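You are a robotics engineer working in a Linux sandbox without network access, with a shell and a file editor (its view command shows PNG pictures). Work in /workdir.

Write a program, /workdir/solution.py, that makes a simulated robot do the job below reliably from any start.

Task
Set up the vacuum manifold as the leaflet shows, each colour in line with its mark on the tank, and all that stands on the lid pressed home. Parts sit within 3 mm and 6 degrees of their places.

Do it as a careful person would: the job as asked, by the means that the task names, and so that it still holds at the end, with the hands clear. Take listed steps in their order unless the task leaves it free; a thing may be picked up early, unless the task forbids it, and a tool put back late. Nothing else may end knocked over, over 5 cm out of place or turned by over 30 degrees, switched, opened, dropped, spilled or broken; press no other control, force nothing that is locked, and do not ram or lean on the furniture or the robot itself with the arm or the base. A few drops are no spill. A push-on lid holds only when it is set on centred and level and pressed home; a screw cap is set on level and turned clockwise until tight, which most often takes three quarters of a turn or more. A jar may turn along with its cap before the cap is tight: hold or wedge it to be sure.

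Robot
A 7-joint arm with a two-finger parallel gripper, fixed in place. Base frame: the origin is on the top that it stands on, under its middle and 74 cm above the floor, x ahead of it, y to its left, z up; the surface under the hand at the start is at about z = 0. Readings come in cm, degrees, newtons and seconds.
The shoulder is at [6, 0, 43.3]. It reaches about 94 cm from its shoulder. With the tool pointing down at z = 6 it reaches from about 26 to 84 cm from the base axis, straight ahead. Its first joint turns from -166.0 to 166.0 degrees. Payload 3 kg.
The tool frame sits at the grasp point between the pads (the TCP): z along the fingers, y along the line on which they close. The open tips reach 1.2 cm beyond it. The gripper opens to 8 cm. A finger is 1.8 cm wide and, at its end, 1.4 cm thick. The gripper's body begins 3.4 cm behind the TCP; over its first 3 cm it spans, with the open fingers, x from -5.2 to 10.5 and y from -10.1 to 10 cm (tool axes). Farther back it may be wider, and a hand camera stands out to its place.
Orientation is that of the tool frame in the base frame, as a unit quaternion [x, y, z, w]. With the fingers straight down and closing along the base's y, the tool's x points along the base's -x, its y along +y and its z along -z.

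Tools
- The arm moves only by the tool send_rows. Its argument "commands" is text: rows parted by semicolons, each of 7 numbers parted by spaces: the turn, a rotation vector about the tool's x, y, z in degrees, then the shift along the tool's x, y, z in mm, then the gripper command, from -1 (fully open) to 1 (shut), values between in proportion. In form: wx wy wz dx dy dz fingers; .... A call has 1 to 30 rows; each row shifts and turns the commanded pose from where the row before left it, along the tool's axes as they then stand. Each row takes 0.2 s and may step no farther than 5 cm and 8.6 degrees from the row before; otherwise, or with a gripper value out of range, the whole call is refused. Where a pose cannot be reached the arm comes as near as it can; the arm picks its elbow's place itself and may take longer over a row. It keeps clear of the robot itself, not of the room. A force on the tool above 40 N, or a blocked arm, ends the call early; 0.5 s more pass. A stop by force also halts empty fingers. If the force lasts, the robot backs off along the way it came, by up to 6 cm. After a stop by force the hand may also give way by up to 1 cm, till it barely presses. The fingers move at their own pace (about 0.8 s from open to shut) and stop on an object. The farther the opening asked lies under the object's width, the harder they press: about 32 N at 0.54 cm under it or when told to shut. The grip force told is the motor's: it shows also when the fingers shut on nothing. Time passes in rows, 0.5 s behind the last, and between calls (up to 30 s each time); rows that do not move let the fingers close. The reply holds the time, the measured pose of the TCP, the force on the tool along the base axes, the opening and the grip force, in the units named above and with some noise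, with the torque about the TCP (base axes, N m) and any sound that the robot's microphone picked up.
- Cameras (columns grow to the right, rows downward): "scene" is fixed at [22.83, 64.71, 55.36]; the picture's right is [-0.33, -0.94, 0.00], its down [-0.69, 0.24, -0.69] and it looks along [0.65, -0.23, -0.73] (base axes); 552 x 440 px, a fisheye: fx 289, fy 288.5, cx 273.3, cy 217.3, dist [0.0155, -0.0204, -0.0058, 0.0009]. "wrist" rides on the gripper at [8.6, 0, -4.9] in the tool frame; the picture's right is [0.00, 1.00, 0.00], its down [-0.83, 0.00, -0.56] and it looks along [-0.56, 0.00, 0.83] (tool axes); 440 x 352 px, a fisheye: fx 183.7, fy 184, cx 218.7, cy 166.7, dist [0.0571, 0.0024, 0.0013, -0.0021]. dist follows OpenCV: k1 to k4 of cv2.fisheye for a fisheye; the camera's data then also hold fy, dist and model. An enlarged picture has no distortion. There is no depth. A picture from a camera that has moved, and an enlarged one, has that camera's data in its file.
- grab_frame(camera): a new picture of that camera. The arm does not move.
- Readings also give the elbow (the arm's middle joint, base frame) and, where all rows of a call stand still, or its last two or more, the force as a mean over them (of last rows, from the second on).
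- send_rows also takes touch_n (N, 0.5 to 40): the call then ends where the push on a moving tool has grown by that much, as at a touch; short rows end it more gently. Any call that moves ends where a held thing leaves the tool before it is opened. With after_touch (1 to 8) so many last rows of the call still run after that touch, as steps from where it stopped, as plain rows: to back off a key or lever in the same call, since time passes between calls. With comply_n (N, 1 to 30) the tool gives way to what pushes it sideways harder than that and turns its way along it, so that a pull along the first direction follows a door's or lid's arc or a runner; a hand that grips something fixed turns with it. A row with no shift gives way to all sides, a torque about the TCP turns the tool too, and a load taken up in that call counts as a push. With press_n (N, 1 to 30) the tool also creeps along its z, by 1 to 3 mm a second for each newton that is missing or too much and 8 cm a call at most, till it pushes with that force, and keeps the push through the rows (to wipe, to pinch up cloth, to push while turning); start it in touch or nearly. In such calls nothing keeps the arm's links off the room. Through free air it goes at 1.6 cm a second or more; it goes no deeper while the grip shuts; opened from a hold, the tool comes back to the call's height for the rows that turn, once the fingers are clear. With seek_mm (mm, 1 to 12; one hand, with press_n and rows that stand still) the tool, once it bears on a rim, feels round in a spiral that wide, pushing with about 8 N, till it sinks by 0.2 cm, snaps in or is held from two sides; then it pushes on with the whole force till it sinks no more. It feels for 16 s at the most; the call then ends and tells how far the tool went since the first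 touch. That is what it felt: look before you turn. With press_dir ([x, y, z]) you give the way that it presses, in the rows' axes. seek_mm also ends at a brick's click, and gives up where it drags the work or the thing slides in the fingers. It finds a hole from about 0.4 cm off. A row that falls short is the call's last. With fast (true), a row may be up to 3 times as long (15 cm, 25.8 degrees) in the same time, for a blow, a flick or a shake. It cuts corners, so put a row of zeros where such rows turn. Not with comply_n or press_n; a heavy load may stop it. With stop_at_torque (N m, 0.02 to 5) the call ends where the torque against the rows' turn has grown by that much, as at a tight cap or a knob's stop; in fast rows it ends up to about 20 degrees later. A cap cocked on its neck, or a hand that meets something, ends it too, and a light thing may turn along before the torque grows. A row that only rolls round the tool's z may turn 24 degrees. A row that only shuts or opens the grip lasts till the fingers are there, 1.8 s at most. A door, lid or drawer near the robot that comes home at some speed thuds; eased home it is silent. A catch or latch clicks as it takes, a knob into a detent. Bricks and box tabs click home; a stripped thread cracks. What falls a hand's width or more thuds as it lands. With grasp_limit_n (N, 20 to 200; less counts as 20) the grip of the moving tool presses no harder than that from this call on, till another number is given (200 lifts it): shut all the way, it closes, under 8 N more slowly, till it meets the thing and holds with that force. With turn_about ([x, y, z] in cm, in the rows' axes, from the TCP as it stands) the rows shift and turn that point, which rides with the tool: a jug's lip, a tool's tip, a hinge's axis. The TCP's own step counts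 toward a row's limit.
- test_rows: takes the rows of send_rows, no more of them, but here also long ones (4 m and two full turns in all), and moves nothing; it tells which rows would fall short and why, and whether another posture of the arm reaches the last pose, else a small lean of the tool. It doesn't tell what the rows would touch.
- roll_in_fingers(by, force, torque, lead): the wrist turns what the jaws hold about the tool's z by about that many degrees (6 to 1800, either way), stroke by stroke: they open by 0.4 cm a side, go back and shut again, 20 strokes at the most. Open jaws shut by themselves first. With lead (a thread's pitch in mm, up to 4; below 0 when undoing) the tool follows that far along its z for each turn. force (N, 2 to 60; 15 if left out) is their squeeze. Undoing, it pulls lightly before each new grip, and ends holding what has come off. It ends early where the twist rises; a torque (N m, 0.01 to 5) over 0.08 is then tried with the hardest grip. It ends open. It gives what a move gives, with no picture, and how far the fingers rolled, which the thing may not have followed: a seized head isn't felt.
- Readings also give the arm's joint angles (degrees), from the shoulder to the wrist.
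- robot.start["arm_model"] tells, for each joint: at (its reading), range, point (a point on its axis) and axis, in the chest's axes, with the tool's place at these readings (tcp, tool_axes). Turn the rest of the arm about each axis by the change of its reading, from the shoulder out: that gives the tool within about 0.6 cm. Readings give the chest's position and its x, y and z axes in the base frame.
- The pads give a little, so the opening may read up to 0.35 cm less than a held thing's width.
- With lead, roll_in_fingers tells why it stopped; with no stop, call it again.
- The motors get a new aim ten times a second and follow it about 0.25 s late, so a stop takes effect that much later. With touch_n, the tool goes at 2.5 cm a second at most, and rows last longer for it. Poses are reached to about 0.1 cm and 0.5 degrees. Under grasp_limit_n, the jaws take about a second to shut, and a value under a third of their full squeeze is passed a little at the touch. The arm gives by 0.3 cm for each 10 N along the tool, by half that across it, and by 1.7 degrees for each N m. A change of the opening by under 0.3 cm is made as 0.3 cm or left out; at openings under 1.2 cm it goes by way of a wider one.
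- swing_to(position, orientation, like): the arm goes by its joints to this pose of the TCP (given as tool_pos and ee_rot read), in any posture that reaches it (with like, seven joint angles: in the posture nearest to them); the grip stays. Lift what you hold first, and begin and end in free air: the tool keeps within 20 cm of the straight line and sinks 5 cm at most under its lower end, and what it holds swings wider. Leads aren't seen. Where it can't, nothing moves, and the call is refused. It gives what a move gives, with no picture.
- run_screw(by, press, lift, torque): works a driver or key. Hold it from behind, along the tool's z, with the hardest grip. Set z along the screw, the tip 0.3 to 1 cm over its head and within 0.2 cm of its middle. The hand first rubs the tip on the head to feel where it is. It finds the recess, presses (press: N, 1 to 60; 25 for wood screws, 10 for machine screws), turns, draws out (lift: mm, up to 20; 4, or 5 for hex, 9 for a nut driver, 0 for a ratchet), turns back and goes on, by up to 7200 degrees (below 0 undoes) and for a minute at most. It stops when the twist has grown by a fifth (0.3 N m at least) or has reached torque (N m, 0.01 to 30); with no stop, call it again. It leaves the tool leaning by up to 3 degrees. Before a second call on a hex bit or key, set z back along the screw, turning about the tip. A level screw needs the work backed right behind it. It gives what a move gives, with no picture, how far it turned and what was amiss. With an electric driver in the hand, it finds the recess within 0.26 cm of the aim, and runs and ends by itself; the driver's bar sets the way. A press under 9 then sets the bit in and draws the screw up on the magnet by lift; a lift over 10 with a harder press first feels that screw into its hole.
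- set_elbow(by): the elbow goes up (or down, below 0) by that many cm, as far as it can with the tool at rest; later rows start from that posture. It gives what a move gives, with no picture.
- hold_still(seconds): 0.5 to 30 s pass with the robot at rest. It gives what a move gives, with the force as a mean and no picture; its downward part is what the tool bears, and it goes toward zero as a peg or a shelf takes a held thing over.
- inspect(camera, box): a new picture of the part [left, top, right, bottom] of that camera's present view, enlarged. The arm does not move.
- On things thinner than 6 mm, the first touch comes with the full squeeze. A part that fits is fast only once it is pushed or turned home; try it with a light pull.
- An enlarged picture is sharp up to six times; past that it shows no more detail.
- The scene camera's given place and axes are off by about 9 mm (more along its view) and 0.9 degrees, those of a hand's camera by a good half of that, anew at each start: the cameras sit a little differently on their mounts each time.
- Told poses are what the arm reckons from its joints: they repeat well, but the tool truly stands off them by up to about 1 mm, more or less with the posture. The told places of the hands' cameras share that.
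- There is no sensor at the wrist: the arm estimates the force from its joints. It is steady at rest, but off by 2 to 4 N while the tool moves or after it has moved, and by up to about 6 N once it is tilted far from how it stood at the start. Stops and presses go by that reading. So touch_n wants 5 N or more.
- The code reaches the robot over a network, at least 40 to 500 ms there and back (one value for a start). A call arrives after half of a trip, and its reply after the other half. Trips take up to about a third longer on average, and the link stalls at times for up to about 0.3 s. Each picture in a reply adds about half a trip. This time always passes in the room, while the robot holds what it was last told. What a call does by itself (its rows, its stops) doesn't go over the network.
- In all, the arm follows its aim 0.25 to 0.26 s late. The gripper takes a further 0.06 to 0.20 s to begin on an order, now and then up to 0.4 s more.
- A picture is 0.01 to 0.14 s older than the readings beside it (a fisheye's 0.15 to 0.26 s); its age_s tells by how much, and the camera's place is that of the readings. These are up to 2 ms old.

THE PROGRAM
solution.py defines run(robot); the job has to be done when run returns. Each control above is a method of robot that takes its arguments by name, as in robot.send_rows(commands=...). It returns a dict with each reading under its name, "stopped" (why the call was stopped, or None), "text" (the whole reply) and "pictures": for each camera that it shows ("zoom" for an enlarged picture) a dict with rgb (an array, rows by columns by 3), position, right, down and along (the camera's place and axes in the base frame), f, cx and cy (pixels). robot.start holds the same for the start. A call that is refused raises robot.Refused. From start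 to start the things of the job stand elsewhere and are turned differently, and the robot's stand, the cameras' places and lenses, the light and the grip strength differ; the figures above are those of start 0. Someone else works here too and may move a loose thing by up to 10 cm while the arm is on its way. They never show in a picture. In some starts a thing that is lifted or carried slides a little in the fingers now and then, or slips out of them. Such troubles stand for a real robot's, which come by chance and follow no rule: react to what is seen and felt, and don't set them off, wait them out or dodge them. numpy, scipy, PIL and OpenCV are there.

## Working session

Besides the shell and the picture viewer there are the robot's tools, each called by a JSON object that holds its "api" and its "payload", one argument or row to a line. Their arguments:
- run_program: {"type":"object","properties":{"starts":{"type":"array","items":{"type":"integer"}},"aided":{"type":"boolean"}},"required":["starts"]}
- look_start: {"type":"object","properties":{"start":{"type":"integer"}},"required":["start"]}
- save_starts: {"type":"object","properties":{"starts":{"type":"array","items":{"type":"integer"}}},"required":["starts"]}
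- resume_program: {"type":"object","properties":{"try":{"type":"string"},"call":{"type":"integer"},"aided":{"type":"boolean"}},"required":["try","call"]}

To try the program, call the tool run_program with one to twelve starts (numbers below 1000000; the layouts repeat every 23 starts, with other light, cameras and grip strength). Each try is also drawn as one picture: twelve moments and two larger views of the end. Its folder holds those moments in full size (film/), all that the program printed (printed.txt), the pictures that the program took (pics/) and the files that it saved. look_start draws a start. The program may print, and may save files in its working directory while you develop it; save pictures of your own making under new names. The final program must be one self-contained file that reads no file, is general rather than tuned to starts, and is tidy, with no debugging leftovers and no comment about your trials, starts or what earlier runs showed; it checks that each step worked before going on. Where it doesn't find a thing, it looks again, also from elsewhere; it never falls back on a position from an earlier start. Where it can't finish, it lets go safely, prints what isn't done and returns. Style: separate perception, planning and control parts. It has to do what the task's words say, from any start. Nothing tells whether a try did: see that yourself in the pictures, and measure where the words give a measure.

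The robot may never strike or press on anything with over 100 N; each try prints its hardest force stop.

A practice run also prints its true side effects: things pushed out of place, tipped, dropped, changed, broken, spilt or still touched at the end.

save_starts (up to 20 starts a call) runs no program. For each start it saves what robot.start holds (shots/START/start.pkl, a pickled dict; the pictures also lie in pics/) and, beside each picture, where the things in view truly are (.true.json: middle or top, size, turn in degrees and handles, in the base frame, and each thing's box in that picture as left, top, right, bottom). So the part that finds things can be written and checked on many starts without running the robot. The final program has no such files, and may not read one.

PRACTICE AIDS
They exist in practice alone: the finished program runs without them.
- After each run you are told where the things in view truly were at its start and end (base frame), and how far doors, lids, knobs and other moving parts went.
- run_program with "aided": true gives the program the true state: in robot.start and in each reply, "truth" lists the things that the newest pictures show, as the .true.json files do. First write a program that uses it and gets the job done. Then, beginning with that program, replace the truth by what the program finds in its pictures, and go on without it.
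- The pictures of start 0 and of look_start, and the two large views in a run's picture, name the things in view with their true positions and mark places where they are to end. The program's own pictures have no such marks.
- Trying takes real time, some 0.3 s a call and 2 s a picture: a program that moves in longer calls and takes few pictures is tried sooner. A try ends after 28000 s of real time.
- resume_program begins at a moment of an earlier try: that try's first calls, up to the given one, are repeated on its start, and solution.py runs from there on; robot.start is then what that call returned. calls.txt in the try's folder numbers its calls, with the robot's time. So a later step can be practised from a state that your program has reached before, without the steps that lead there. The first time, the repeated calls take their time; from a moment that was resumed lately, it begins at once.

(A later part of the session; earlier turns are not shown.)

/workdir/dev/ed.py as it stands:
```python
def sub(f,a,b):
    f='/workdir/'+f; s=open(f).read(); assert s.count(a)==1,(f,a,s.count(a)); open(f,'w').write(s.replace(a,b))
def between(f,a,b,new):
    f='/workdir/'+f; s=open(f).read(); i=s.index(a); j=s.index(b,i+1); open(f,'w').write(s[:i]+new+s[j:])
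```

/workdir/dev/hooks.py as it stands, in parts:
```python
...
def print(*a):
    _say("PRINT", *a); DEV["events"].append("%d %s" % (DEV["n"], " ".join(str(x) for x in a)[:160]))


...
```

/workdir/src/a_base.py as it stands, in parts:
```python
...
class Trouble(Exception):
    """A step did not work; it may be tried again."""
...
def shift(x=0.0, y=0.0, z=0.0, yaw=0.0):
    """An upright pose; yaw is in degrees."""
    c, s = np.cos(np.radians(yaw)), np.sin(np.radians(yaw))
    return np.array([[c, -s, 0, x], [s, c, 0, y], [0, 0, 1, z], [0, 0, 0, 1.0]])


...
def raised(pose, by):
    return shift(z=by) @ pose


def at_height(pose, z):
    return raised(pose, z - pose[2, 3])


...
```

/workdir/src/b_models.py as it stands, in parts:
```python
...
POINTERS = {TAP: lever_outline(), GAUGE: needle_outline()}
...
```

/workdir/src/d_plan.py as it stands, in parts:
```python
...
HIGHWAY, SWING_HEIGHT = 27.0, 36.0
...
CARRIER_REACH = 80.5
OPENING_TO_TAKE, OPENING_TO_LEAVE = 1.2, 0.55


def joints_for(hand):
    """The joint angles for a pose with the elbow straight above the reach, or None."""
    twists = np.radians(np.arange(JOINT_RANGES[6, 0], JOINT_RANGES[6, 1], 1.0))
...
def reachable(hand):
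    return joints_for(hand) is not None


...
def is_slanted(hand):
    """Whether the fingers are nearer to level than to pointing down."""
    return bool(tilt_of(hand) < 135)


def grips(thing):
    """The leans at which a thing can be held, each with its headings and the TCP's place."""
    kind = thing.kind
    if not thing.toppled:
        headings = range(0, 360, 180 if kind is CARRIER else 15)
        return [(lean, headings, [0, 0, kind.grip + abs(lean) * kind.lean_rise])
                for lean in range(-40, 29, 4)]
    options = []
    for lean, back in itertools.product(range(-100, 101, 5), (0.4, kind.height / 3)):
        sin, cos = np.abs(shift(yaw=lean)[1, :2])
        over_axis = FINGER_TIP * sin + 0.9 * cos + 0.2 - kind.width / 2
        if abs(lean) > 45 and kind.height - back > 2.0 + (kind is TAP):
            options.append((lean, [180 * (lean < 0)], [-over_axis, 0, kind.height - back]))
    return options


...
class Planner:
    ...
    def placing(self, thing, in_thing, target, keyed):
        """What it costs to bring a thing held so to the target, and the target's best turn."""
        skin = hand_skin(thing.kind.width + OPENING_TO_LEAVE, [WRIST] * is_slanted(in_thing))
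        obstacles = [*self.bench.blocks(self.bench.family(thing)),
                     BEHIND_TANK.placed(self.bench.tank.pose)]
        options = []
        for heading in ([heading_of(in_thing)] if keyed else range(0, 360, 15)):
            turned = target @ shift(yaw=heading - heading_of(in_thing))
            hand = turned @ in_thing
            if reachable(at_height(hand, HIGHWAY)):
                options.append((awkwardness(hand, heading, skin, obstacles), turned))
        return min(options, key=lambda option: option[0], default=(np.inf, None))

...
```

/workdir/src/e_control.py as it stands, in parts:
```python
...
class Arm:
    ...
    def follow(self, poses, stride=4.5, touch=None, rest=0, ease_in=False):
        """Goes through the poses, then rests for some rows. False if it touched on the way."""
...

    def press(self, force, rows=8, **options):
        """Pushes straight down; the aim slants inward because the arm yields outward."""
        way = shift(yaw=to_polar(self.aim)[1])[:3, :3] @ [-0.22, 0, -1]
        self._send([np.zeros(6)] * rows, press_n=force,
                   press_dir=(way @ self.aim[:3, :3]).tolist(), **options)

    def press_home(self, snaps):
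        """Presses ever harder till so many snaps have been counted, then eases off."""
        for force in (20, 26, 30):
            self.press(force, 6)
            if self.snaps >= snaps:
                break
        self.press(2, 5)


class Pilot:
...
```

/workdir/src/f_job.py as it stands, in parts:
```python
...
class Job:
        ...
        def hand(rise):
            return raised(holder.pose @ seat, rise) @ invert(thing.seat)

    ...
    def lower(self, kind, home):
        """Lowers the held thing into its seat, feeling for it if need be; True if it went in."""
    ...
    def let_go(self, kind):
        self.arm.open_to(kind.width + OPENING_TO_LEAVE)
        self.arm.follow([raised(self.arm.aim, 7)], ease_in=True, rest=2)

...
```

```bash
cd /workdir; sed -n 290,540p src/f_job.py; cat dev/build.sh
```

```text
    return steps


class Job:
    """Takes each thing, puts it in its place and checks that it sits as it should."""

    def __init__(self, robot):
        self.arm, self.bench = Arm(robot), Bench()
        self.eye, self.planner = Eye(robot, self.arm, self.bench), Planner(self.bench)
        self.pilot = Pilot(self.arm, self.planner)
        self.lookout = Lookout(self.pilot, self.eye, self.bench)
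        self.origin, self.way_back = (None, None), []
        self.snaps_due = 0
        self.missed = False

    def take(self, thing, target):
        """Grips a thing so that it can be brought to the target, and lifts it."""
        arm, kind = self.arm, thing.kind
        if kind is CARRIER and not self.planner.holds(thing, target, True):
            self.haul(thing)
        grasp, planned = self.planner.grasp(thing, target), thing.pose
        high = sum(pose[2, 3] > grasp.way_in[-1][2, 3] + 5.5 for pose in grasp.way_in)
        arm.set_fingers(kind.width + OPENING_TO_TAKE)
        self.pilot.go_to(*grasp.way_in[:high])
        picture, landmark = self.eye.zoom_at(planned[:3, 3] + [0, 0, 2], 6), thing.landmark()
        if landmark and self.lookout.locate(landmark, [picture], 0.6) > 1.0:
            raise Trouble(f"the {thing.name} has been moved")
        moved = thing.pose @ invert(planned)
        if not arm.follow([moved @ pose for pose in grasp.way_in[high - 1:]], 0.5, touch=8):
            raise Trouble(f"the hand touched something on its way to the {thing.name}")
        if not arm.grip(kind.width):
            arm.open_to(kind.width + OPENING_TO_TAKE)
            raise Lost(thing)
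        self.origin = thing.holder, thing.seat
        thing.put(thing.pose, arm)
        thing.seat[1, 3] = 0.0
        self.way_back = [moved @ pose for pose in grasp.way_out[::-1]] + [arm.pose]
        arm.follow(self.way_back[-2::-1], stride=3.0, ease_in=True)

    def put_back(self, thing):
        """Takes the held thing back the way it came, and lets go of it there."""
        self.pilot.go_to(self.way_back[0])
        self.arm.follow(self.way_back, stride=0.5, touch=8)
        thing.holder, thing.seat = self.origin
        self.arm.open_to(thing.kind.width + OPENING_TO_TAKE)

    def haul(self, carrier):
        """Draws a carrier that stands too far off nearer, by its near end."""
        arm, (start, end) = self.arm, self.planner.haul(carrier)
        arm.set_fingers(8.0)
        self.pilot.go_to(at_height(start, HIGHWAY), raised(start, 6))
        if self.lookout.locate(carrier, [self.eye.zoom(carrier.corners())], 0.6) > 0.6:
            raise Trouble("the carrier has been moved")
        try:
            if not arm.follow([start], 0.5, touch=8) or not arm.grip(CARRIER_WIDTH):
                raise Trouble("the fingers did not get hold of the carrier's end")
            arm.follow([raised(start, 0.2), raised(end, 0.2), end], 0.5, touch=12)
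            carrier.put(at_height(arm.pose @ invert(start) @ carrier.pose, 0))
        finally:
            arm.open_to(8.0)

    def bring(self, thing, holder, seat):
        """Brings the held thing over its seat; tells where the hand is once it is home."""
        def hand(rise):
            return raised(holder.pose @ seat, rise) @ invert(thing.seat)

        landmark, before, into_tank = holder.landmark(), holder.pose, holder is self.bench.tank
        slanted = is_slanted(hand(0))
        if into_tank:
            views, region = self.lookout.beside_tank(hand(0)), holder.corners()
        else:
            views = [at_height(hand(0) @ shift(z=-8 * slanted), HIGHWAY)]
            region = Block(raised(holder.pose @ seat, thing.kind.entry), [7, 7, 1]).corners()
        self.pilot.go_to(views[0])
        pictures = [self.eye.zoom(region)]
        self.lookout.locate(landmark, pictures, 0.8)
        if not slanted:
            self.lookout.locate_held(thing)
        views = [holder.pose @ invert(before) @ view for view in views]
        if not into_tank:
            views += [at_height(hand(0), HIGHWAY), hand(thing.kind.entry + 1.2)]
        self.arm.follow(views, rest=3)
        pictures.append(self.eye.zoom(region))
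        self.lookout.locate(landmark, pictures, 0.25)
        if into_tank:
            self.arm.follow([at_height(hand(0), 21), hand(thing.kind.entry + 1.8)], rest=3)
        if not slanted:
            self.lookout.locate_held(thing, self.missed)
        return hand(0)

    def lower(self, kind, home):
        """Lowers the held thing into its seat, feeling for it if need be; True if it went in."""
        def short():
            return self.arm.pose[2, 3] - home[2, 3]

        def sink():
            self.arm.follow([at_height(self.arm.aim, home[2, 3] - 0.05 * kind.push)],
                            stride=0.2 if kind.entry < 2 else 0.5, touch=kind.push)

        self.arm.follow([raised(home, kind.entry + 0.4)], stride=1.0, rest=1)
        self.arm.aim = raised(home, kind.entry + 0.4)
        sink()
        if kind.slack < short() < kind.entry - 0.2:
            self.arm.press(kind.push + 3, 5)
        if short() > kind.slack:
            self.arm.press(kind.push + 3, seek_mm=4)
            if kind.slack < short() < kind.entry - 1:
                sink()
        return short() < 0.5

    def let_go(self, kind):
        self.arm.open_to(kind.width + OPENING_TO_LEAVE)
        self.arm.follow([raised(self.arm.aim, 7)], ease_in=True, rest=2)

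    def put(self, thing, holder, seat):
        """Sets the held thing into a seat and lets go. A round push fit is pressed home."""
        seat = invert(holder.pose) @ self.planner.place(thing, holder.pose @ seat)
        home = self.bring(thing, holder, seat)
        if not self.lower(thing.kind, home):
            self.arm.follow([at_height(self.arm.aim, home[2, 3] + thing.kind.entry + 1.5)], 1.0)
            self.missed = True
            raise Trouble(f"the {thing.name} did not go in")
        if thing.kind.snaps and thing.kind not in POINTERS:
            self.arm.press_home(self.snaps_due)
        thing.holder, thing.seat, thing.toppled = holder, seat, False
        self.let_go(thing.kind)

    def hover(self, thing, height, opening, turn=0.0):
        """Brings the upright hand over a part on the lid; tells its pose at that height."""
        in_thing = self.planner.upright(thing, height, opening, turn)
        self.arm.set_fingers(opening)
        self.pilot.go_to(at_height(thing.pose @ in_thing, HIGHWAY))
        self.lookout.locate(self.bench.lid, [self.eye.zoom_at(thing.pose[:3, 3], 7)], 0.8)
        hand = thing.pose @ in_thing
        self.arm.follow([at_height(hand, HIGHWAY), raised(hand, 2.5)], rest=1)
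        return hand

    def press_on(self, thing):
        """Presses a part home with the tips of the shut fingers."""
        hand = self.hover(thing, thing.kind.height + FINGER_TIP, 0.0)
        if self.arm.follow([raised(hand, -0.6)], stride=0.3, touch=7):
            raise Lost(thing)
        self.arm.press_home(self.snaps_due)
        self.arm.follow([raised(self.arm.aim, 5)], ease_in=True)

    def twist(self, thing, angle):
        """Turns a seated part about its axis, stroke by stroke."""
        arm, kind, strokes = self.arm, thing.kind, int(np.ceil(abs(angle) / 36))
        opening = kind.width + OPENING_TO_LEAVE
        hand = self.hover(thing, kind.grip, opening, angle / strokes)
        for _ in range(strokes):
            if not arm.follow([hand], stride=0.5, touch=8):
                raise Trouble(f"the hand touched something on its way to the {thing.name}")
            try:
                if not arm.grip(kind.width):
                    raise Trouble(f"the fingers did not get hold of the {thing.name}")
                arm.follow([arm.aim @ shift(yaw=-angle / strokes)], rest=2)
            finally:
                arm.open_to(opening)
        thing.seat = thing.seat @ shift(yaw=angle)
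        arm.follow([raised(arm.aim, 5)], ease_in=True)

    def settle(self, thing, seat):
        """Sees to it that a seated part points the right way, and that all parts are fast."""
        for twists_left in (3, 2, 1, 0) if thing.kind in POINTERS else ():
            self.lookout.read_turn(thing)
            angle = wrapped(yaw_of(seat) - yaw_of(thing.seat))
            if abs(angle) < (3 if twists_left else 6):
                break
            if not twists_left:
                raise Stuck(f"the {thing.name} does not turn to its place")
            self.twist(thing, angle)
        topmost = [part for part in self.bench.family(self.bench.lid)[1:]
                   if self.bench.family(part) == [part]]
        for part in sorted(topmost, key=lambda part: part is not thing):
            if self.arm.snaps < self.snaps_due:
                self.press_on(part)
        if self.arm.snaps < self.snaps_due:
            raise Stuck(f"the {thing.name} has not snapped home")

    def move(self, thing, holder, seat):
        if thing.holder is not self.arm:
            self.take(thing, holder.pose @ seat)
        self.put(thing, holder, seat)

    def carry_out(self, thing, holder, seat):
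        """Does one step of the leaflet, and goes on from where it stands after each trouble."""
        self.snaps_due = max(self.snaps_due, self.arm.snaps) + thing.kind.snaps
        self.missed, sits_wrong, lost = False, False, []
        home = thing.holder, thing.seat
        for _ in range(ATTEMPTS):
            try:
                if thing.holder is self.arm and not thing.small:
                    self.put_back(thing)
                while lost:
                    self.lookout.find(lost[-1], [(holder, seat), home] * (lost[-1] is thing))
                    lost.pop()
                if thing.kind is VIAL and thing.toppled:
                    self.move(thing, *home)
                if sits_wrong or thing.holder is not holder:
                    sits_wrong = False
                    self.move(thing, holder, seat)
                sits_wrong = not thing.kind.snaps and not self.lookout.is_seated(thing)
                if sits_wrong:
                    raise Trouble(f"the {thing.name} does not sit right")
                return self.settle(thing, seat)
            except Trouble as trouble:
                print(f"Trying again, because {trouble}.")
                if isinstance(trouble, Dropped) and thing.holder is self.arm:
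                    thing.put(thing.pose)
                    lost.append(thing)
                elif isinstance(trouble, Lost):
                    lost.append(trouble.thing)
        raise Stuck(f"the {thing.name} could not be put in its place")

    def withdraw(self):
        """Gives up whatever the hand still holds, and takes the hand clear of the work."""
        for thing in self.bench.held():
            self.put_back(thing)
        self.pilot.go_to(at_height(self.arm.aim, 34))

    def run(self):
        """Does the job as far as it can be done, and says what is left."""
        problems, left = (Stuck, Trouble, self.arm.robot.Refused), None
        try:
            self.lookout.survey()
            left = leaflet_steps(self.bench)
            while left:
                self.carry_out(*left[0])
                left.pop(0)
            print("The manifold is set up.")
        except problems as problem:
            names = "all parts" if left is None else ", ".join(step.thing.name for step in left)
            print(f"Stopped, because {problem}. Not in place: {names}.")
        try:
            self.withdraw()
        except problems as problem:
            print(f"The hand is not clear of the work, because {problem}.")


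def run(robot):
    Job(robot).run()
#!/bin/bash
cd /workdir; cat src/a_base.py src/b_models.py src/c_percept.py src/d_plan.py src/e_control.py src/f_job.py > solution.py
if [ "$1" != final ]; then cat dev/hooks.py >> solution.py; [ -n "$1" ] && cat "$1" >> solution.py; fi
python3 -m pyflakes solution.py 2>/dev/null; python3 -c "import ast;ast.parse(open('solution.py').read())"; wc -l solution.py
```

```bash
cd /workdir; cat dev/show.sh; dev/show.sh 017_start27 316 345 210; echo; dev/show.sh 017_start24 692 712 210
```

```text
#!/bin/bash
f=/workdir/runs/$1/log.txt; [ -f $f ] || f=/workdir/runs/$1/printed.txt
awk -v a=$2 -v b=$3 '{n=$1; gsub(/\[/,"",n); if ($0 ~ /^\[/) cur=n+0; if (cur>=a && cur<=b) print}' $f | sed "s/'stops so far: [0-9]*, the hardest at [0-9]* N',* *//; s/; the commanded pose.*'\]/]/" | grep -v "send_rows \[\]" | cut -c1-${4:-175}
[318 581]    fit locate tank sup 0.91 n 134 [-0.1  -0.04  0.01  0.   -0.   -0.09]
[319 581]    sweep lid [0.07 0.  ]
[319 581]    fit locate_held lid sup 0.66 n 138 [ 0.02  0.06  0.01 -0.06 -0.52 -0.19]
[319 581]    TRUE held lid [ 0.01  0.01 -0.19] yaw 0.0 tilt 0/0.2
[319 581]    TRUE held-after lid [ 0.01 -0.06 -0.2 ] yaw -0.2 tilt 0/0.8
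[321 590]    fit locate tank sup 0.90 n 265 [ 0.01  0.    0.    0.   -0.   -0.05]
[323 592]    sweep lid [ 0.07 -0.  ]
[323 592]    fit locate_held lid sup 0.64 n 132 [ 0.01  0.02 -0.03 -0.09  0.04 -0.18]
[323 592]    TRUE held lid [-0.04 -0.05 -0.15] yaw 0.3 tilt 1/0.1
[323 592]    TRUE held-after lid [-0.05 -0.08 -0.12] yaw 0.1 tilt 1/0.3
[323 592]    lower lid home [50.87 25.92 11.48]
[325 602]       ~  ['stopped in row 3: TOUCH'] [50.96, 25.92, 12.68] F [-1.7, 1.0, -0.9] op 2.45
[326 619]       ~ 10 ['the tool went since the first touch: [0.19, -0.12, -0.28]'] [51.15, 25.85, 12.39] F [0.8, -4.1, 7.4] op 2.45
[326 619]    LOWERED lid False [ 0.28 -0.07  0.91] [0.8, -4.1, 7.4]
[326 619] EVENT sought lid False [ 0.28 -0.07  0.91]
[327 620] PRINT Trying again, because the lid did not go in.
[331 638]       ~  ['stopped in row 27: the force on the tool passed its limit at 40 N (the readings are from after the stop)'] [30.11, 0.59, 4.01] F [-0.2, 1.3, -1.0] op 2.45
[331 638] EVENT stopped in row 27: the force on the tool passed its limit at 40 N (the [27.4, 39.4, -29.9, 158.8, -65.4, -11.4, 23.3]
[332 639] GRASP lid [ 24.11   1.45   3.36 -41.3  -12.  ] ways 16 16
[335 646]    fit locate lid sup 0.79 n 199 [ 0.27 -0.02 -0.06 -0.   -0.    0.49]
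[341 660]    fit locate tank sup 0.91 n 136 [-0.01 -0.05  0.02  0.   -0.    0.06]
[342 660]    sweep lid [-0.14  0.  ]
[342 660]    fit locate_held lid sup 0.65 n 150 [-0.1   0.06  0.22 -0.15 -0.76 -0.09]
[342 660]    TRUE held lid [-0.09  0.03  0.09] yaw 0.2 tilt 0/0.1
[342 660]    TRUE held-after lid [ 0.03 -0.03 -0.12] yaw 0.2 tilt 0/0.7
[342 660] EVENT slid lid [-0.1  -0.07 -0.23 -0.16  0.76  0.06]
[344 672]    fit locate tank sup 0.85 n 258 [ 0.    0.02  0.    0.    0.   -0.04]

[692 1462]    fit locate vial tray sup 0.74 n 110 [-0.07  0.04 -0.03 -0.   -0.    0.05]
[698 1474]    fit locate lid sup 0.83 n 239 [ 0.07 -0.02  0.06 -0.    0.    0.  ]
[699 1474]    sweep blue tap [0. 0.]
[699 1474] EVENT    TRUE held blue tap [ 0.03 -0.08 -0.07] yaw -27.1 tilt 2/0.4
[701 1477]    fit locate lid sup 0.76 n 417 [-0.01  0.01  0.02 -0.    0.   -0.02]
[702 1477]    sweep blue tap [ 0. -0.]
[702 1477] EVENT    TRUE held blue tap [ 0.02 -0.02 -0.03] yaw -26.6 tilt 1/0.4
[702 1477]    lower tap home [ 31.23 -36.2   13.61]
[704 1481]       ~  ['stopped in row 6: TOUCH'] [31.26, -36.19, 14.23] F [-0.5, -0.4, -0.9] op 1.19
[705 1488]       ~ 10 ['the tool went since the first touch: [-0.39, -0.09, -0.78]', 'stopped in row 8: it sank and bears again, or is held from two sides'] [30.88, -36.26, 13.45] F [0.3, -0.6, -0.2] op 1.19
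[705 1488]    LOWERED tap True [-0.35 -0.06 -0.16] [0.3, -0.6, -0.2]
[705 1488] EVENT sought tap True [-0.35 -0.06 -0.16]
[710 1495]    fit locate lid sup 0.62 n 235 [-0.15  0.04 -0.06 -0.   -0.   -0.08]
[711 1495]    fit read_turn blue tap sup 0.36 n 38 [ 0.02  0.    0.01 -0.    0.    0.  ]
[711 1495]    fit read_turn blue tap sup 0.26 n 10 [ 0.01 -0.   -0.    0.    0.   -1.57]
[711 1495] PRINT Trying again, because the blue tap is not where it was.
```

```bash
cd /workdir; cat dev/hooks.py; cat dev/v3.py
```

```text
# ---------------------------------------------------------------- DEV HOOKS
import pickle, time, traceback, builtins, sys
np.set_printoptions(precision=2, suppress=True, linewidth=220)
DEV = dict(log=[], n=0, truth=None, job=None, t0=time.process_time(), w0=time.time(), txt=[], F=None, events=[])


def _say(*a):
    DEV["txt"].append("[%d %.0f] " % (DEV["n"], DEV.get("t", 0)) + " ".join(str(x) for x in a))


def print(*a):
    _say("PRINT", *a); DEV["events"].append("%d %s" % (DEV["n"], " ".join(str(x) for x in a)[:160]))


def event(*a):
    _say("EVENT", *a); DEV["events"].append("%d %s" % (DEV["n"], " ".join(str(x) for x in a)[:160]))


class Spy:
    def __init__(s, robot):
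        s.r = robot; s.start = robot.start; s.Refused = robot.Refused

    def __getattr__(s, name):
        f = getattr(s.r, name)

        def call(**kw):
            r = f(**kw); DEV["n"] += 1; DEV["t"] = r.get("time_s", DEV.get("t", 0)); DEV["F"] = r.get("wrist_force", DEV["F"])
            if r.get("truth"): DEV["truth"] = r["truth"]
            extra = [l for l in r["text"].split("\n") if l and l.split(":")[0] not in (
                "time_s", "tool_pos", "ee_rot", "wrist_force", "torque", "opening", "finger_force", "joint angles", "elbow",
                "chest position", "chest axes", "stops so far")]
            if name == "send_rows":
                extra = [l.split("; the commanded")[0][:200] for l in extra if not (l.startswith("ran") or "mean" in l or l.startswith("joints allow"))]
                extra = [l.replace("the force on the tool changed by as much as was asked", "TOUCH") for l in extra]
                if extra or "press_n" in kw: _say("      ~", kw.get("press_n", ""), extra, r["tool_pos"], "F", r["wrist_force"], "op", r["opening"])
                for l in extra:
                    if "limit" in l or "pop" in l or "thud" in l or "left" in l or "reach" in l or "blocked" in l: event(l[:70], r["joint angles"])
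            elif name == "swing_to": _say("SWING", DEV.get("J"), r["joint angles"], np.array(r["tool_pos"]) - kw["position"], r["stopped"])
            if "joint angles" in r: DEV["J"] = r["joint angles"]
            if name != "send_rows" and "heard" in r["text"]: event(name, [l for l in extra if "heard" in l])
            return r
        return call


def wrap(cls, name):
    old = getattr(cls, name)
    def deco(f):
        setattr(cls, name, lambda self, *a, **k: f(old, self, *a, **k))
    return deco


def keep(tag, pictures, eye, outline, pose0, pose, blocks, sup, name="", **more):
    p = pictures[-1]
    pack = lambda bl: [(b.pose, b.half, b.rounding, b.clear) for b in bl]
    DEV["log"].append(dict(tag="%d %s" % (DEV["n"], tag), pic=p.data, mount=eye.mount, outline=outline.rows, tubes=outline.tubes, pose0=pose0, pose=pose,
                           blocks=pack(blocks + p.riders), nriders=len(p.riders), hand=eye.arm.pose, sup=sup, truth=DEV["truth"], name=name, **more))


@wrap(Eye, "fit")
def _(old, self, pictures, outline, pose, blocks, spread, reach, pivot=None):
    new, f = old(self, pictures, outline, pose, blocks, spread, reach, pivot)
    if "dist" not in pictures[-1].data and sys._getframe(2).f_code.co_name != "<genexpr>":
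        who = sys._getframe(2); th = who.f_locals.get("thing") or who.f_locals.get("part"); tag = "%s %s" % (who.f_code.co_name, th.name if th else "")
        _say("   fit", tag, "sup %.2f n %d" % (f.support, f.count), f.values)
        keep(tag, pictures, self, outline, pose, new, blocks, f.support, th.name if th else "", spread=spread, reach=reach, pivot=pivot)
    return new, f


@wrap(Eye, "sweep")
def _(old, self, picture, outline, poses, blocks, reach):
    new = old(self, picture, outline, poses, blocks, reach)
    who = sys._getframe(2); th = who.f_locals.get("thing")
    if who.f_code.co_name == "locate_held":
        _say("   sweep", th.name, step_between(th.pose, new)[[2, 5]])
        keep("sweep " + th.name, [picture], self, outline, th.pose, new, blocks, 0, th.name)
    return new


@wrap(Eye, "calibrate")
def _(old, self, pictures, tank):
    ok = old(self, pictures, tank)
    _say("calibrate", ok, step_between(np.eye(4), self.mount), tank.pose[:3, 3], yaw_of(tank.pose))
    if not ok: event("calibration failed")
    return ok


@wrap(Planner, "grasp")
def _(old, self, thing, *a, **k):
    g = old(self, thing, *a, **k)
    _say("GRASP", thing.name, to_polar(thing.pose @ g.hand), "ways", len(g.way_in), len(g.way_out))
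    return g


CENTRES = dict(carrier=(0, 0, 3.2), vial=(0, 0, 2.9), lid=(0, 0, 1.9), gauge=(0, 0, 1.85), stopper=(0, 0, 1.25), tap=(0, -.3, 1.9), cartridge=(0, 0, 3.3))


def true_of(thing, far=3):
    T = DEV["truth"]
    if not T: return None
    T = T["things"] if isinstance(T, dict) else T
    me = apply(thing.pose, CENTRES[thing.kind.name])
    c = [t for t in T if thing.name in t["name"] and np.linalg.norm(me - t["centre"]) < far]
    return min(c, key=lambda t: np.linalg.norm(me - t["centre"])) if c else None


def report(thing, tag):
    t = true_of(thing)
    if t:
        d = (np.array(t["centre"]) - apply(thing.pose, CENTRES[thing.kind.name])) @ DEV["job"].arm.pose[:3, :3]
        dy = wrapped(t["yaw"] - yaw_of(thing.pose))
        bad = np.abs(d).max() > 0.25 or abs(t["tilt"] - tilt_of(thing.pose)) > 2 or (thing.kind.keyed and abs(dy) > 2.5)
        (event if bad else _say)("   TRUE", tag, thing.name, d, "yaw %.1f tilt %s/%.1f" % (dy, t["tilt"], tilt_of(thing.pose)))


@wrap(Lookout, "locate_held")
def _(old, self, thing, *a):
    seat = thing.seat.copy()
    r = old(self, thing, *a)
    new = thing.seat; thing.seat = seat; report(thing, "held"); thing.seat = new
    if not np.allclose(new, seat):
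        report(thing, "held-after"); d = step_between(seat, new)
        if np.abs(d[:3]).max() > .2 or thing.kind not in (LID, CARRIER): event("slid", thing.name, d)
    return r


@wrap(Lookout, "stands_right")
def _(old, self, thing, *a):
    r = old(self, thing, *a); report(thing, "seated")
    if not r: event("not right", thing.name, DEV["txt"][-2 if DEV["truth"] else -1].split("sup")[-1])
    return r


@wrap(Lookout, "read_turn")
def _(old, self, thing):
    old(self, thing); _say("TURN", thing.name, "%.1f" % yaw_of(thing.seat)); report(thing, "turn")


@wrap(Job, "lower")
def _(old, self, kind, home):
    _say("   lower", kind.name, "home", home[:3, 3]); n = DEV["n"]
    r = old(self, kind, home)
    _say("   LOWERED", kind.name, r, (self.arm.pose - home)[:3, 3], DEV["F"])
    if DEV["n"] - n > 2: event("sought", kind.name, r, (self.arm.pose - home)[:3, 3])
    return r


for _n in ("twist",):
    @wrap(Job, _n)
    def _(old, self, thing, *a, _n=_n):
        event(_n, thing.name, *["%.1f" % x for x in a]); return old(self, thing, *a)


@wrap(Job, "press_on")
def _(old, self, thing):
    n = self.arm.snaps; old(self, thing)
    (_say if self.arm.snaps > n and thing.kind in POINTERS else event)("press_on", thing.name, self.arm.snaps - n)


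@wrap(Job, "__init__")
def _(old, self, robot):
    old(self, robot); DEV["job"] = self


_run = run


def run(robot):
    try:
        _run(Spy(robot))
    except Exception:
        _say(traceback.format_exc()); DEV["events"].append(traceback.format_exc()[-600:])
    for t in DEV["job"].bench.things:
        if t.holder is None and t.pose is not None: _say("END", t.name, t.pose[:3, 3], "%.1f" % yaw_of(t.pose))
    pickle.dump(DEV["log"], open("log.pkl", "wb"))
    _say("cpu %.0f wall %.0f snaps %d" % (time.process_time() - DEV["t0"], time.time() - DEV["w0"], DEV["job"].arm.snaps))
    open("log.txt", "w").write("\n".join(DEV["txt"]) + "\n"); open("events.txt", "w").write("\n".join(DEV["events"]) + "\n")
    builtins.print("snaps", DEV["job"].arm.snaps, "events", len(DEV["events"]))
import sys; A=sys.argv[1:]; sys.argv=sys.argv[:1]
exec(open('/workdir/dev/view.py').read().split("if __name__")[0])
ims=[];lab=[]
for spec in A[0].split():
    run,calls=spec.split(':'); L=load(run)
    for c in calls.split(','):
      for i,l in enumerate(L):
        if l['tag'].startswith(c.replace('_',' ')+' ') or l['tag']==c.replace('_',' '):
            ims.append(draw(*unpack(l),l['pose'],l['pose0'],gain=float(A[3]) if len(A)>3 else 1)); lab.append('%s %d %s %.2f'%(run[4:],i,l['tag'],l['sup']))
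mont(ims,int(A[1]),int(A[2]),labels=lab)
```

```bash
cd /workdir; grep -H "sought" runs/01[2-7]*/events.txt | cut -c6-120; echo; grep -h "LOWERED" runs/01[5-7]*/log.txt | awk '{print $4}' | sort | uniq -c; dev/show.sh 017_start27 297 316 200
```

```text
014_start14/events.txt:78 sought vial True [-0.57  0.34  0.12]
014_start5/events.txt:301 sought stopper True [-0.37 -0.24  0.03]
014_start5/events.txt:585 sought tap True [-0.14  0.38 -0.05]
015_start5/events.txt:150 sought gauge False [-0.4  -0.35  0.66]
015_start5/events.txt:162 sought gauge False [-0.22 -0.05  0.65]
015_start5/events.txt:173 sought gauge False [-0.07 -0.05  0.65]
015_start5/events.txt:184 sought gauge False [-0.35  0.21  0.63]
015_start5/events.txt:195 sought gauge False [-0.12 -0.03  0.63]
015_start5/events.txt:206 sought gauge False [-0.27  0.1   0.64]
016_start22/events.txt:98 sought lid False [-0.21 -0.05  1.51]
017_start24/events.txt:359 sought vial True [-0.44  0.38 -0.2 ]
017_start24/events.txt:705 sought tap True [-0.35 -0.06 -0.16]
017_start25/events.txt:319 sought stopper True [-0.12  0.12 -0.06]
017_start27/events.txt:326 sought lid False [ 0.28 -0.07  0.91]

     23 carrier
     33 cartridge
     17 gauge
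     20 lid
     23 stopper
     43 tap
     61 vial
[299 550]    fit locate carrier sup 0.90 n 149 [-0.02 -0.02 -0.01  0.   -0.    0.03]
[300 550]    sweep blue vial [-0.49 -0.  ]
[301 550] EVENT    TRUE held blue vial [0.04 0.08 0.41] yaw 0.6 tilt 0/0.3
[301 550]    TRUE held-after blue vial [ 0.05  0.08 -0.08] yaw 0.6 tilt 0/0.3
[301 550] EVENT slid blue vial [-0.   -0.   -0.49  0.   -0.    0.  ]
[303 552]    fit locate carrier sup 0.90 n 274 [-0.   -0.01 -0.    0.   -0.    0.01]
[304 552]    sweep blue vial [0. 0.]
[304 552]    TRUE held blue vial [ 0.05  0.06 -0.03] yaw 0.1 tilt 1/0.4
[304 552]    lower vial home [46.42 20.51  7.91]
[306 556]       ~  ['stopped in row 8: TOUCH'] [46.43, 20.54, 7.9] F [-0.3, 0.2, 3.1] op 1.46
[306 556]    LOWERED vial True [ 0.01  0.03 -0.01] [-0.3, 0.2, 3.1]
[309 559]    fit stands_right blue vial sup 0.58 n 42 [ 0.15 -0.06  0.18  0.14  0.67 -0.  ]
[309 559]    TRUE seated blue vial [ 0.13  0.09 -0.  ] yaw 0.9 tilt 0/0.0
[309 559] EVENT RECOVERED blue vial
[309 559] GRASP lid [ 24.35   1.01   3.42 -41.73 -12.  ] ways 15 15
[312 567]    fit locate lid sup 0.79 n 200 [ 0.05 -0.3  -0.06 -0.   -0.    0.01]
```

```bash
cd /workdir; dev/show.sh 017_start25 461 495 200; echo; dev/show.sh 017_start25 697 706 200;  echo; dev/show.sh 017_start23 28 41 200
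```

```text
[461 836]    fit confirm red cartridge sup 0.73 n 187 [ 0.12 -0.01  0.3   0.   -0.1   0.21]
[461 836] EVENT FOUND red cartridge on None toppled True [32.14  2.83  2.71] tilt 90 calls 20
[461 836] EVENT    err (array([-0.13,  0.14, -0.11]), 90)
[461 836] GRASP red cartridge [ 30.43  15.54   3.63 -43.6  -39.9 ] ways 13 13
[463 840] SWING [29.5, -8.6, -18.2, 155.7, -5.4, 32.7, -132.8] [12.7, -8.2, -0.7, 155.8, -0.6, 32.3, -136.3] [ 0.06  0.   -0.01] None
[472 862]    fit locate lid sup 0.75 n 306 [-0.21  0.03  0.03  0.    0.   -0.15]
[474 865]    fit locate lid sup 0.73 n 473 [ 0.06 -0.01  0.01  0.    0.    0.07]
[474 865]    lower cartridge home [ 60.27 -13.94  19.04]
[476 869]       ~  ['stopped in row 10: TOUCH'] [60.35, -13.92, 18.92] F [0.5, -3.1, 1.5] op 1.37
[476 869]    LOWERED cartridge True [ 0.08  0.02 -0.12] [0.5, -3.1, 1.5]
[477 870]       ~ 20 [] [60.32, -13.89, 18.91] F [-0.4, -4.6, 19.8] op 1.37
[478 872]       ~ 26 [] [60.32, -13.88, 18.91] F [-0.5, -4.8, 24.7] op 1.37
[479 874]       ~ 30 [] [60.36, -13.9, 18.9] F [-1.8, -3.5, 29.9] op 1.37
[480 876]       ~ 2 [] [60.31, -13.9, 18.92] F [0.2, -3.6, 2.8] op 1.37
[484 881] SWING [-25.0, 48.1, 20.4, 73.8, -19.3, 111.3, -182.0] [-11.1, 46.2, 0.2, 74.1, -8.8, 109.2, -189.6] [ 0.01 -0.03  0.04] None
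[486 888]    fit locate lid sup 0.55 n 131 [ 0.21 -0.05 -0.01 -0.   -0.   -0.09]
[488 892] PRINT Trying again, because the red cartridge is not where it was.
[490 894] SWING [10.0, 14.5, -24.7, 127.5, 9.0, 39.4, -20.3] [-14.4, 13.2, -0.2, 127.5, 0.1, 39.1, -14.1] [0.02 0.02 0.03] None
[494 904]    fit locate lid sup 0.66 n 561 [ 0.   -0.01 -0.05  0.   -0.    0.25]
[494 904]    fit stands_right red cartridge sup 0.05 n 13 [-0.14 -0.01 -0.12  0.05  0.18 -0.  ]
[494 904] EVENT not right red cartridge  0.66 n 561 [ 0.   -0.01 -0.05  0.   -0.    0.25]

[697 1330]    fit confirm blue cartridge sup 0.70 n 180 [-0.03 -0.1   0.06  0.   -2.1  -0.27]
[697 1330] EVENT FOUND blue cartridge on None toppled True [ 43.75 -26.97   0.89] tilt 88 calls 21
[697 1330] EVENT    err (array([-0.17,  0.14, -0.11]), 88)
[697 1330] GRASP blue cartridge [ 45.37 -43.14   2.04  95.73 -37.9 ] ways 13 14
[700 1339]       ~  ['stopped in row 9: TOUCH'] [39.1, -31.04, 6.31] F [0.4, 0.4, 2.6] op 2.79
[700 1339] PRINT Trying again, because the hand touched something on its way to the blue cartridge.
[700 1339] GRASP blue cartridge [ 45.37 -43.14   2.04  95.73 -37.9 ] ways 13 14
[702 1343] SWING [-38.5, 4.6, -15.5, 141.1, 52.2, 52.2, 45.2] [-49.8, 3.9, -3.8, 142.0, 52.1, 50.9, 45.0] [-0.02  0.07  0.  ] None
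[705 1348]       ~  ['stopped in row 10: TOUCH'] [39.15, -31.0, 6.08] F [0.8, -0.4, 2.5] op 2.79
[705 1348] PRINT Trying again, because the hand touched something on its way to the blue cartridge.
[705 1348] GRASP blue cartridge [ 45.37 -43.14   2.04  95.73 -37.9 ] ways 13 14

[29 49]       ~  ['heard: thud'] [56.32, -6.38, 26.9] F [0.2, 0.2, 0.2] op 1.89
[29 49] EVENT heard: thud [-17.6, 5.8, 10.0, 141.1, 4.5, 25.5, -23.7]
[30 50] EVENT SLIP carrier at [ 65.62 -11.61  26.93]
[30 50] PRINT Trying again, because it slipped out of the fingers.
[40 70] EVENT GAVE UP carrier the carrier is nowhere to be seen [([65.7, -7.5, 2.8], 106, 162.0)]
```

```bash
cd /workdir; grep -H "press_on" runs/01[3-7]*/events.txt | cut -c6-120; echo; grep -H "twist" runs/01[4-7]*/events.txt | cut -c6-120; echo; grep -h "LOWERED" runs/01[5-7]*/log.txt | sed 's/[][]/ /g' | awk '{k=$4; z=$8; if ($5=="True") {n[k]++; s[k]+=z; if (z>mx[k]||!(k in mx)) mx[k]=z; if (z<mn[k]||!(k in mn)) mn[k]=z}} END {for (k in n) print k, n[k], s[k]/n[k], mn[k], mx[k]}'
```

```text
014_start13/events.txt:160 twist gauge -179.3
014_start13/events.txt:200 twist gauge -124.4
014_start13/events.txt:233 twist gauge -86.3
014_start13/events.txt:259 twist gauge -58.3
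014_start13/events.txt:341 twist red tap 11.4
014_start13/events.txt:356 twist red tap 79.8
014_start13/events.txt:384 twist red tap -61.3
014_start13/events.txt:406 twist red tap -6.6
014_start14/events.txt:159 twist gauge -179.2
014_start14/events.txt:199 twist gauge -124.9
014_start14/events.txt:233 twist gauge -88.7
014_start14/events.txt:261 twist gauge -61.5
014_start14/events.txt:349 twist red tap 13.1
014_start14/events.txt:386 twist yellow tap 5.9
014_start14/events.txt:424 twist green tap 13.8
014_start14/events.txt:440 twist green tap 5.1
014_start14/events.txt:489 twist blue tap -23.8
014_start14/events.txt:505 twist blue tap -6.5
014_start14/events.txt:521 twist blue tap -7.9
014_start14/events.txt:537 twist blue tap -8.5
014_start5/events.txt:173 twist gauge -179.5
014_start5/events.txt:212 twist gauge -123.0
014_start5/events.txt:244 twist gauge -85.9
014_start5/events.txt:270 twist gauge -57.3
014_start5/events.txt:350 twist red tap 10.9
014_start5/events.txt:365 twist red tap 12.2
014_start5/events.txt:381 twist red tap 8.2
014_start5/events.txt:397 twist red tap 5.4
014_start5/events.txt:434 twist yellow tap 7.8
014_start5/events.txt:450 twist yellow tap 6.2
014_start5/events.txt:466 twist yellow tap 4.8
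014_start5/events.txt:482 twist yellow tap 6.0
014_start5/events.txt:519 twist green tap -168.6
014_start5/events.txt:557 twist green tap -5.1
014_start5/events.txt:594 twist blue tap -149.9
014_start5/events.txt:634 twist blue tap -68.6
014_start5/events.txt:666 twist blue tap -19.7
014_start8/events.txt:168 twist gauge -178.4
014_start8/events.txt:208 twist gauge -123.3
014_start8/events.txt:242 twist gauge -85.7
014_start8/events.txt:270 twist gauge -56.8
014_start8/events.txt:349 twist red tap 10.5
014_start8/events.txt:366 twist red tap 13.2
014_start8/events.txt:383 twist red tap 13.1
014_start8/events.txt:397 twist red tap 10.9
014_start8/events.txt:417 twist red tap 10.7
014_start8/events.txt:434 twist red tap 10.7
014_start8/events.txt:448 twist red tap 11.1
015_start14/events.txt:230 twist red tap 15.4
015_start14/events.txt:270 twist yellow tap 4.3
015_start16/events.txt:234 twist red tap 13.9
015_start16/events.txt:280 twist yellow tap -4.0
015_start17/events.txt:277 twist green tap 7.6
015_start19/events.txt:146 twist gauge 22.6
015_start19/events.txt:228 twist red tap 12.6
015_start19/events.txt:299 twist green tap 3.5
015_start20/events.txt:147 twist gauge -6.9
015_start20/events.txt:254 twist yellow tap -10.1
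015_start21/events.txt:148 twist gauge -3.9
015_start21/events.txt:229 twist red tap 26.7
015_start21/events.txt:301 twist green tap 6.2
015_start21/events.txt:346 twist blue tap -14.9
015_start8/events.txt:253 twist yellow tap 18.8
015_start8/events.txt:298 twist green tap -10.7
017_start26/events.txt:196 twist gauge -76.9
017_start27/events.txt:520 twist green tap -3.5
017_start28/events.txt:560 twist green tap -159.8

gauge 11 0.150909 -0.33 0.27
cartridge 33 -0.0490909 -0.21 0.01
lid 18 -0.08 -0.14 
stopper 23 0.0113043 -0.06 0.08
carrier 23 0.0526087  0.1
tap 43 0.0737209 -0.19 0.18
vial 61 0.0485246 -0.24 0.17
```

```bash
cd /workdir; cat > /tmp/e1.py <<'EOF'
exec(open('/workdir/dev/ed.py').read())
J='f_job.py'; P='d_plan.py'; C='e_control.py'
import inspect; print(open('/workdir/dev/ed.py').read())
EOF
python3 /tmp/e1.py
```

```text
def sub(f,a,b):
    f='/workdir/'+f; s=open(f).read(); assert s.count(a)==1,(f,a,s.count(a)); open(f,'w').write(s.replace(a,b))
def between(f,a,b,new):
    f='/workdir/'+f; s=open(f).read(); i=s.index(a); j=s.index(b,i+1); open(f,'w').write(s[:i]+new+s[j:])
```

```bash
cd /workdir; rm -rf src_old4; cp -r src src_old4; cat > /tmp/e1.py <<'EOF'
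exec(open('/workdir/dev/ed.py').read())
J='src/f_job.py'; P='src/d_plan.py'; C='src/e_control.py'
between(J,'    def lower(self, kind, home):','    def let_go(self, kind):','''    def lower(self, kind, home):
        """Lowers the held thing into its seat, if need be by feel; True if it went in."""
        arm = self.arm
        for probe in PROBES:
            above = probe @ raised(home, kind.entry + 0.4)
            arm.follow([above], stride=1.0, rest=1)
            arm.aim = above
            arm.follow([at_height(above, home[2, 3] - 0.05 * kind.push)],
                       stride=0.2 if kind.entry < 2 else 0.5, touch=kind.push)
            if kind.slack < (arm.pose - home)[2, 3] < kind.entry - 0.1:
                arm.press(kind.push + 3, 5)
            if (arm.pose - home)[2, 3] < kind.slack + 0.1:
                return True
            arm.follow([above], stride=1.0)
        return False

''')
sub(J,'''        if not self.lower(thing.kind, home):
            self.arm.follow([at_height(self.arm.aim, home[2, 3] + thing.kind.entry + 1.5)], 1.0)
            self.missed = True
            raise Trouble(f"the {thing.name} did not go in")
        if thing.kind.snaps and thing.kind not in POINTERS:
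            self.arm.press_home(self.snaps_due)
''','''        is_in = self.lower(thing.kind, home)
        if is_in and thing.kind.snaps and thing.kind not in POINTERS:
            is_in = self.arm.press_home(self.snaps_due)
        if not is_in:
            self.arm.follow([at_height(self.arm.aim, home[2, 3] + thing.kind.entry + 1.5)], 1.0)
            self.missed = True
            raise Trouble(f"the {thing.name} did not go in")
''')
sub(C,'''        """Presses ever harder till so many snaps have been counted, then eases off."""''','''        """Presses ever harder, then eases off; True once so many snaps have been counted."""''')
sub(C,'''        self.press(2, 5)
''','''        self.press(2, 5)
        return self.snaps >= snaps
''')
sub(C,'def press(self, force, rows=8, **options):','def press(self, force, rows):')
sub(C,'press_dir=(way @ self.aim[:3, :3]).tolist(), **options)','press_dir=(way @ self.aim[:3, :3]).tolist())')
sub(J,'self.arm.follow(self.way_back, stride=0.5, touch=8)','self.arm.follow(self.way_back, stride=0.3, touch=8)')
sub(P,'''OPENING_TO_TAKE, OPENING_TO_LEAVE = 1.2, 0.55
''','''OPENING_TO_TAKE, OPENING_TO_LEAVE = 1.2, 0.55
# Where to feel for a seat: at its place first, then on two rings round it.
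PROBES = [np.eye(4)] + [shift(*radius * shift(yaw=first + turn)[:2, 0])
                        for radius, first in ((0.15, 0), (0.3, 30)) for turn in range(0, 360, 60)]
''')
sub(P,'''def grips(thing):''','''def view_from(hand):
    """The pose on the highway from which the camera sees where the hand is to go."""
    return at_height(hand @ shift(z=-8 * is_slanted(hand)), HIGHWAY)


def grips(thing):''')
sub(P,'''            if reachable(at_height(hand, HIGHWAY)):
                options.append((awk''','''            if reachable(at_height(hand, HIGHWAY)) and reachable(view_from(hand)):
                options.append((awk''')
sub(J,'views = [at_height(hand(0) @ shift(z=-8 * slanted), HIGHWAY)]','views = [view_from(hand(0))]')
EOF
python3 /tmp/e1.py; dev/build.sh
```

```text
1952 solution.py
```

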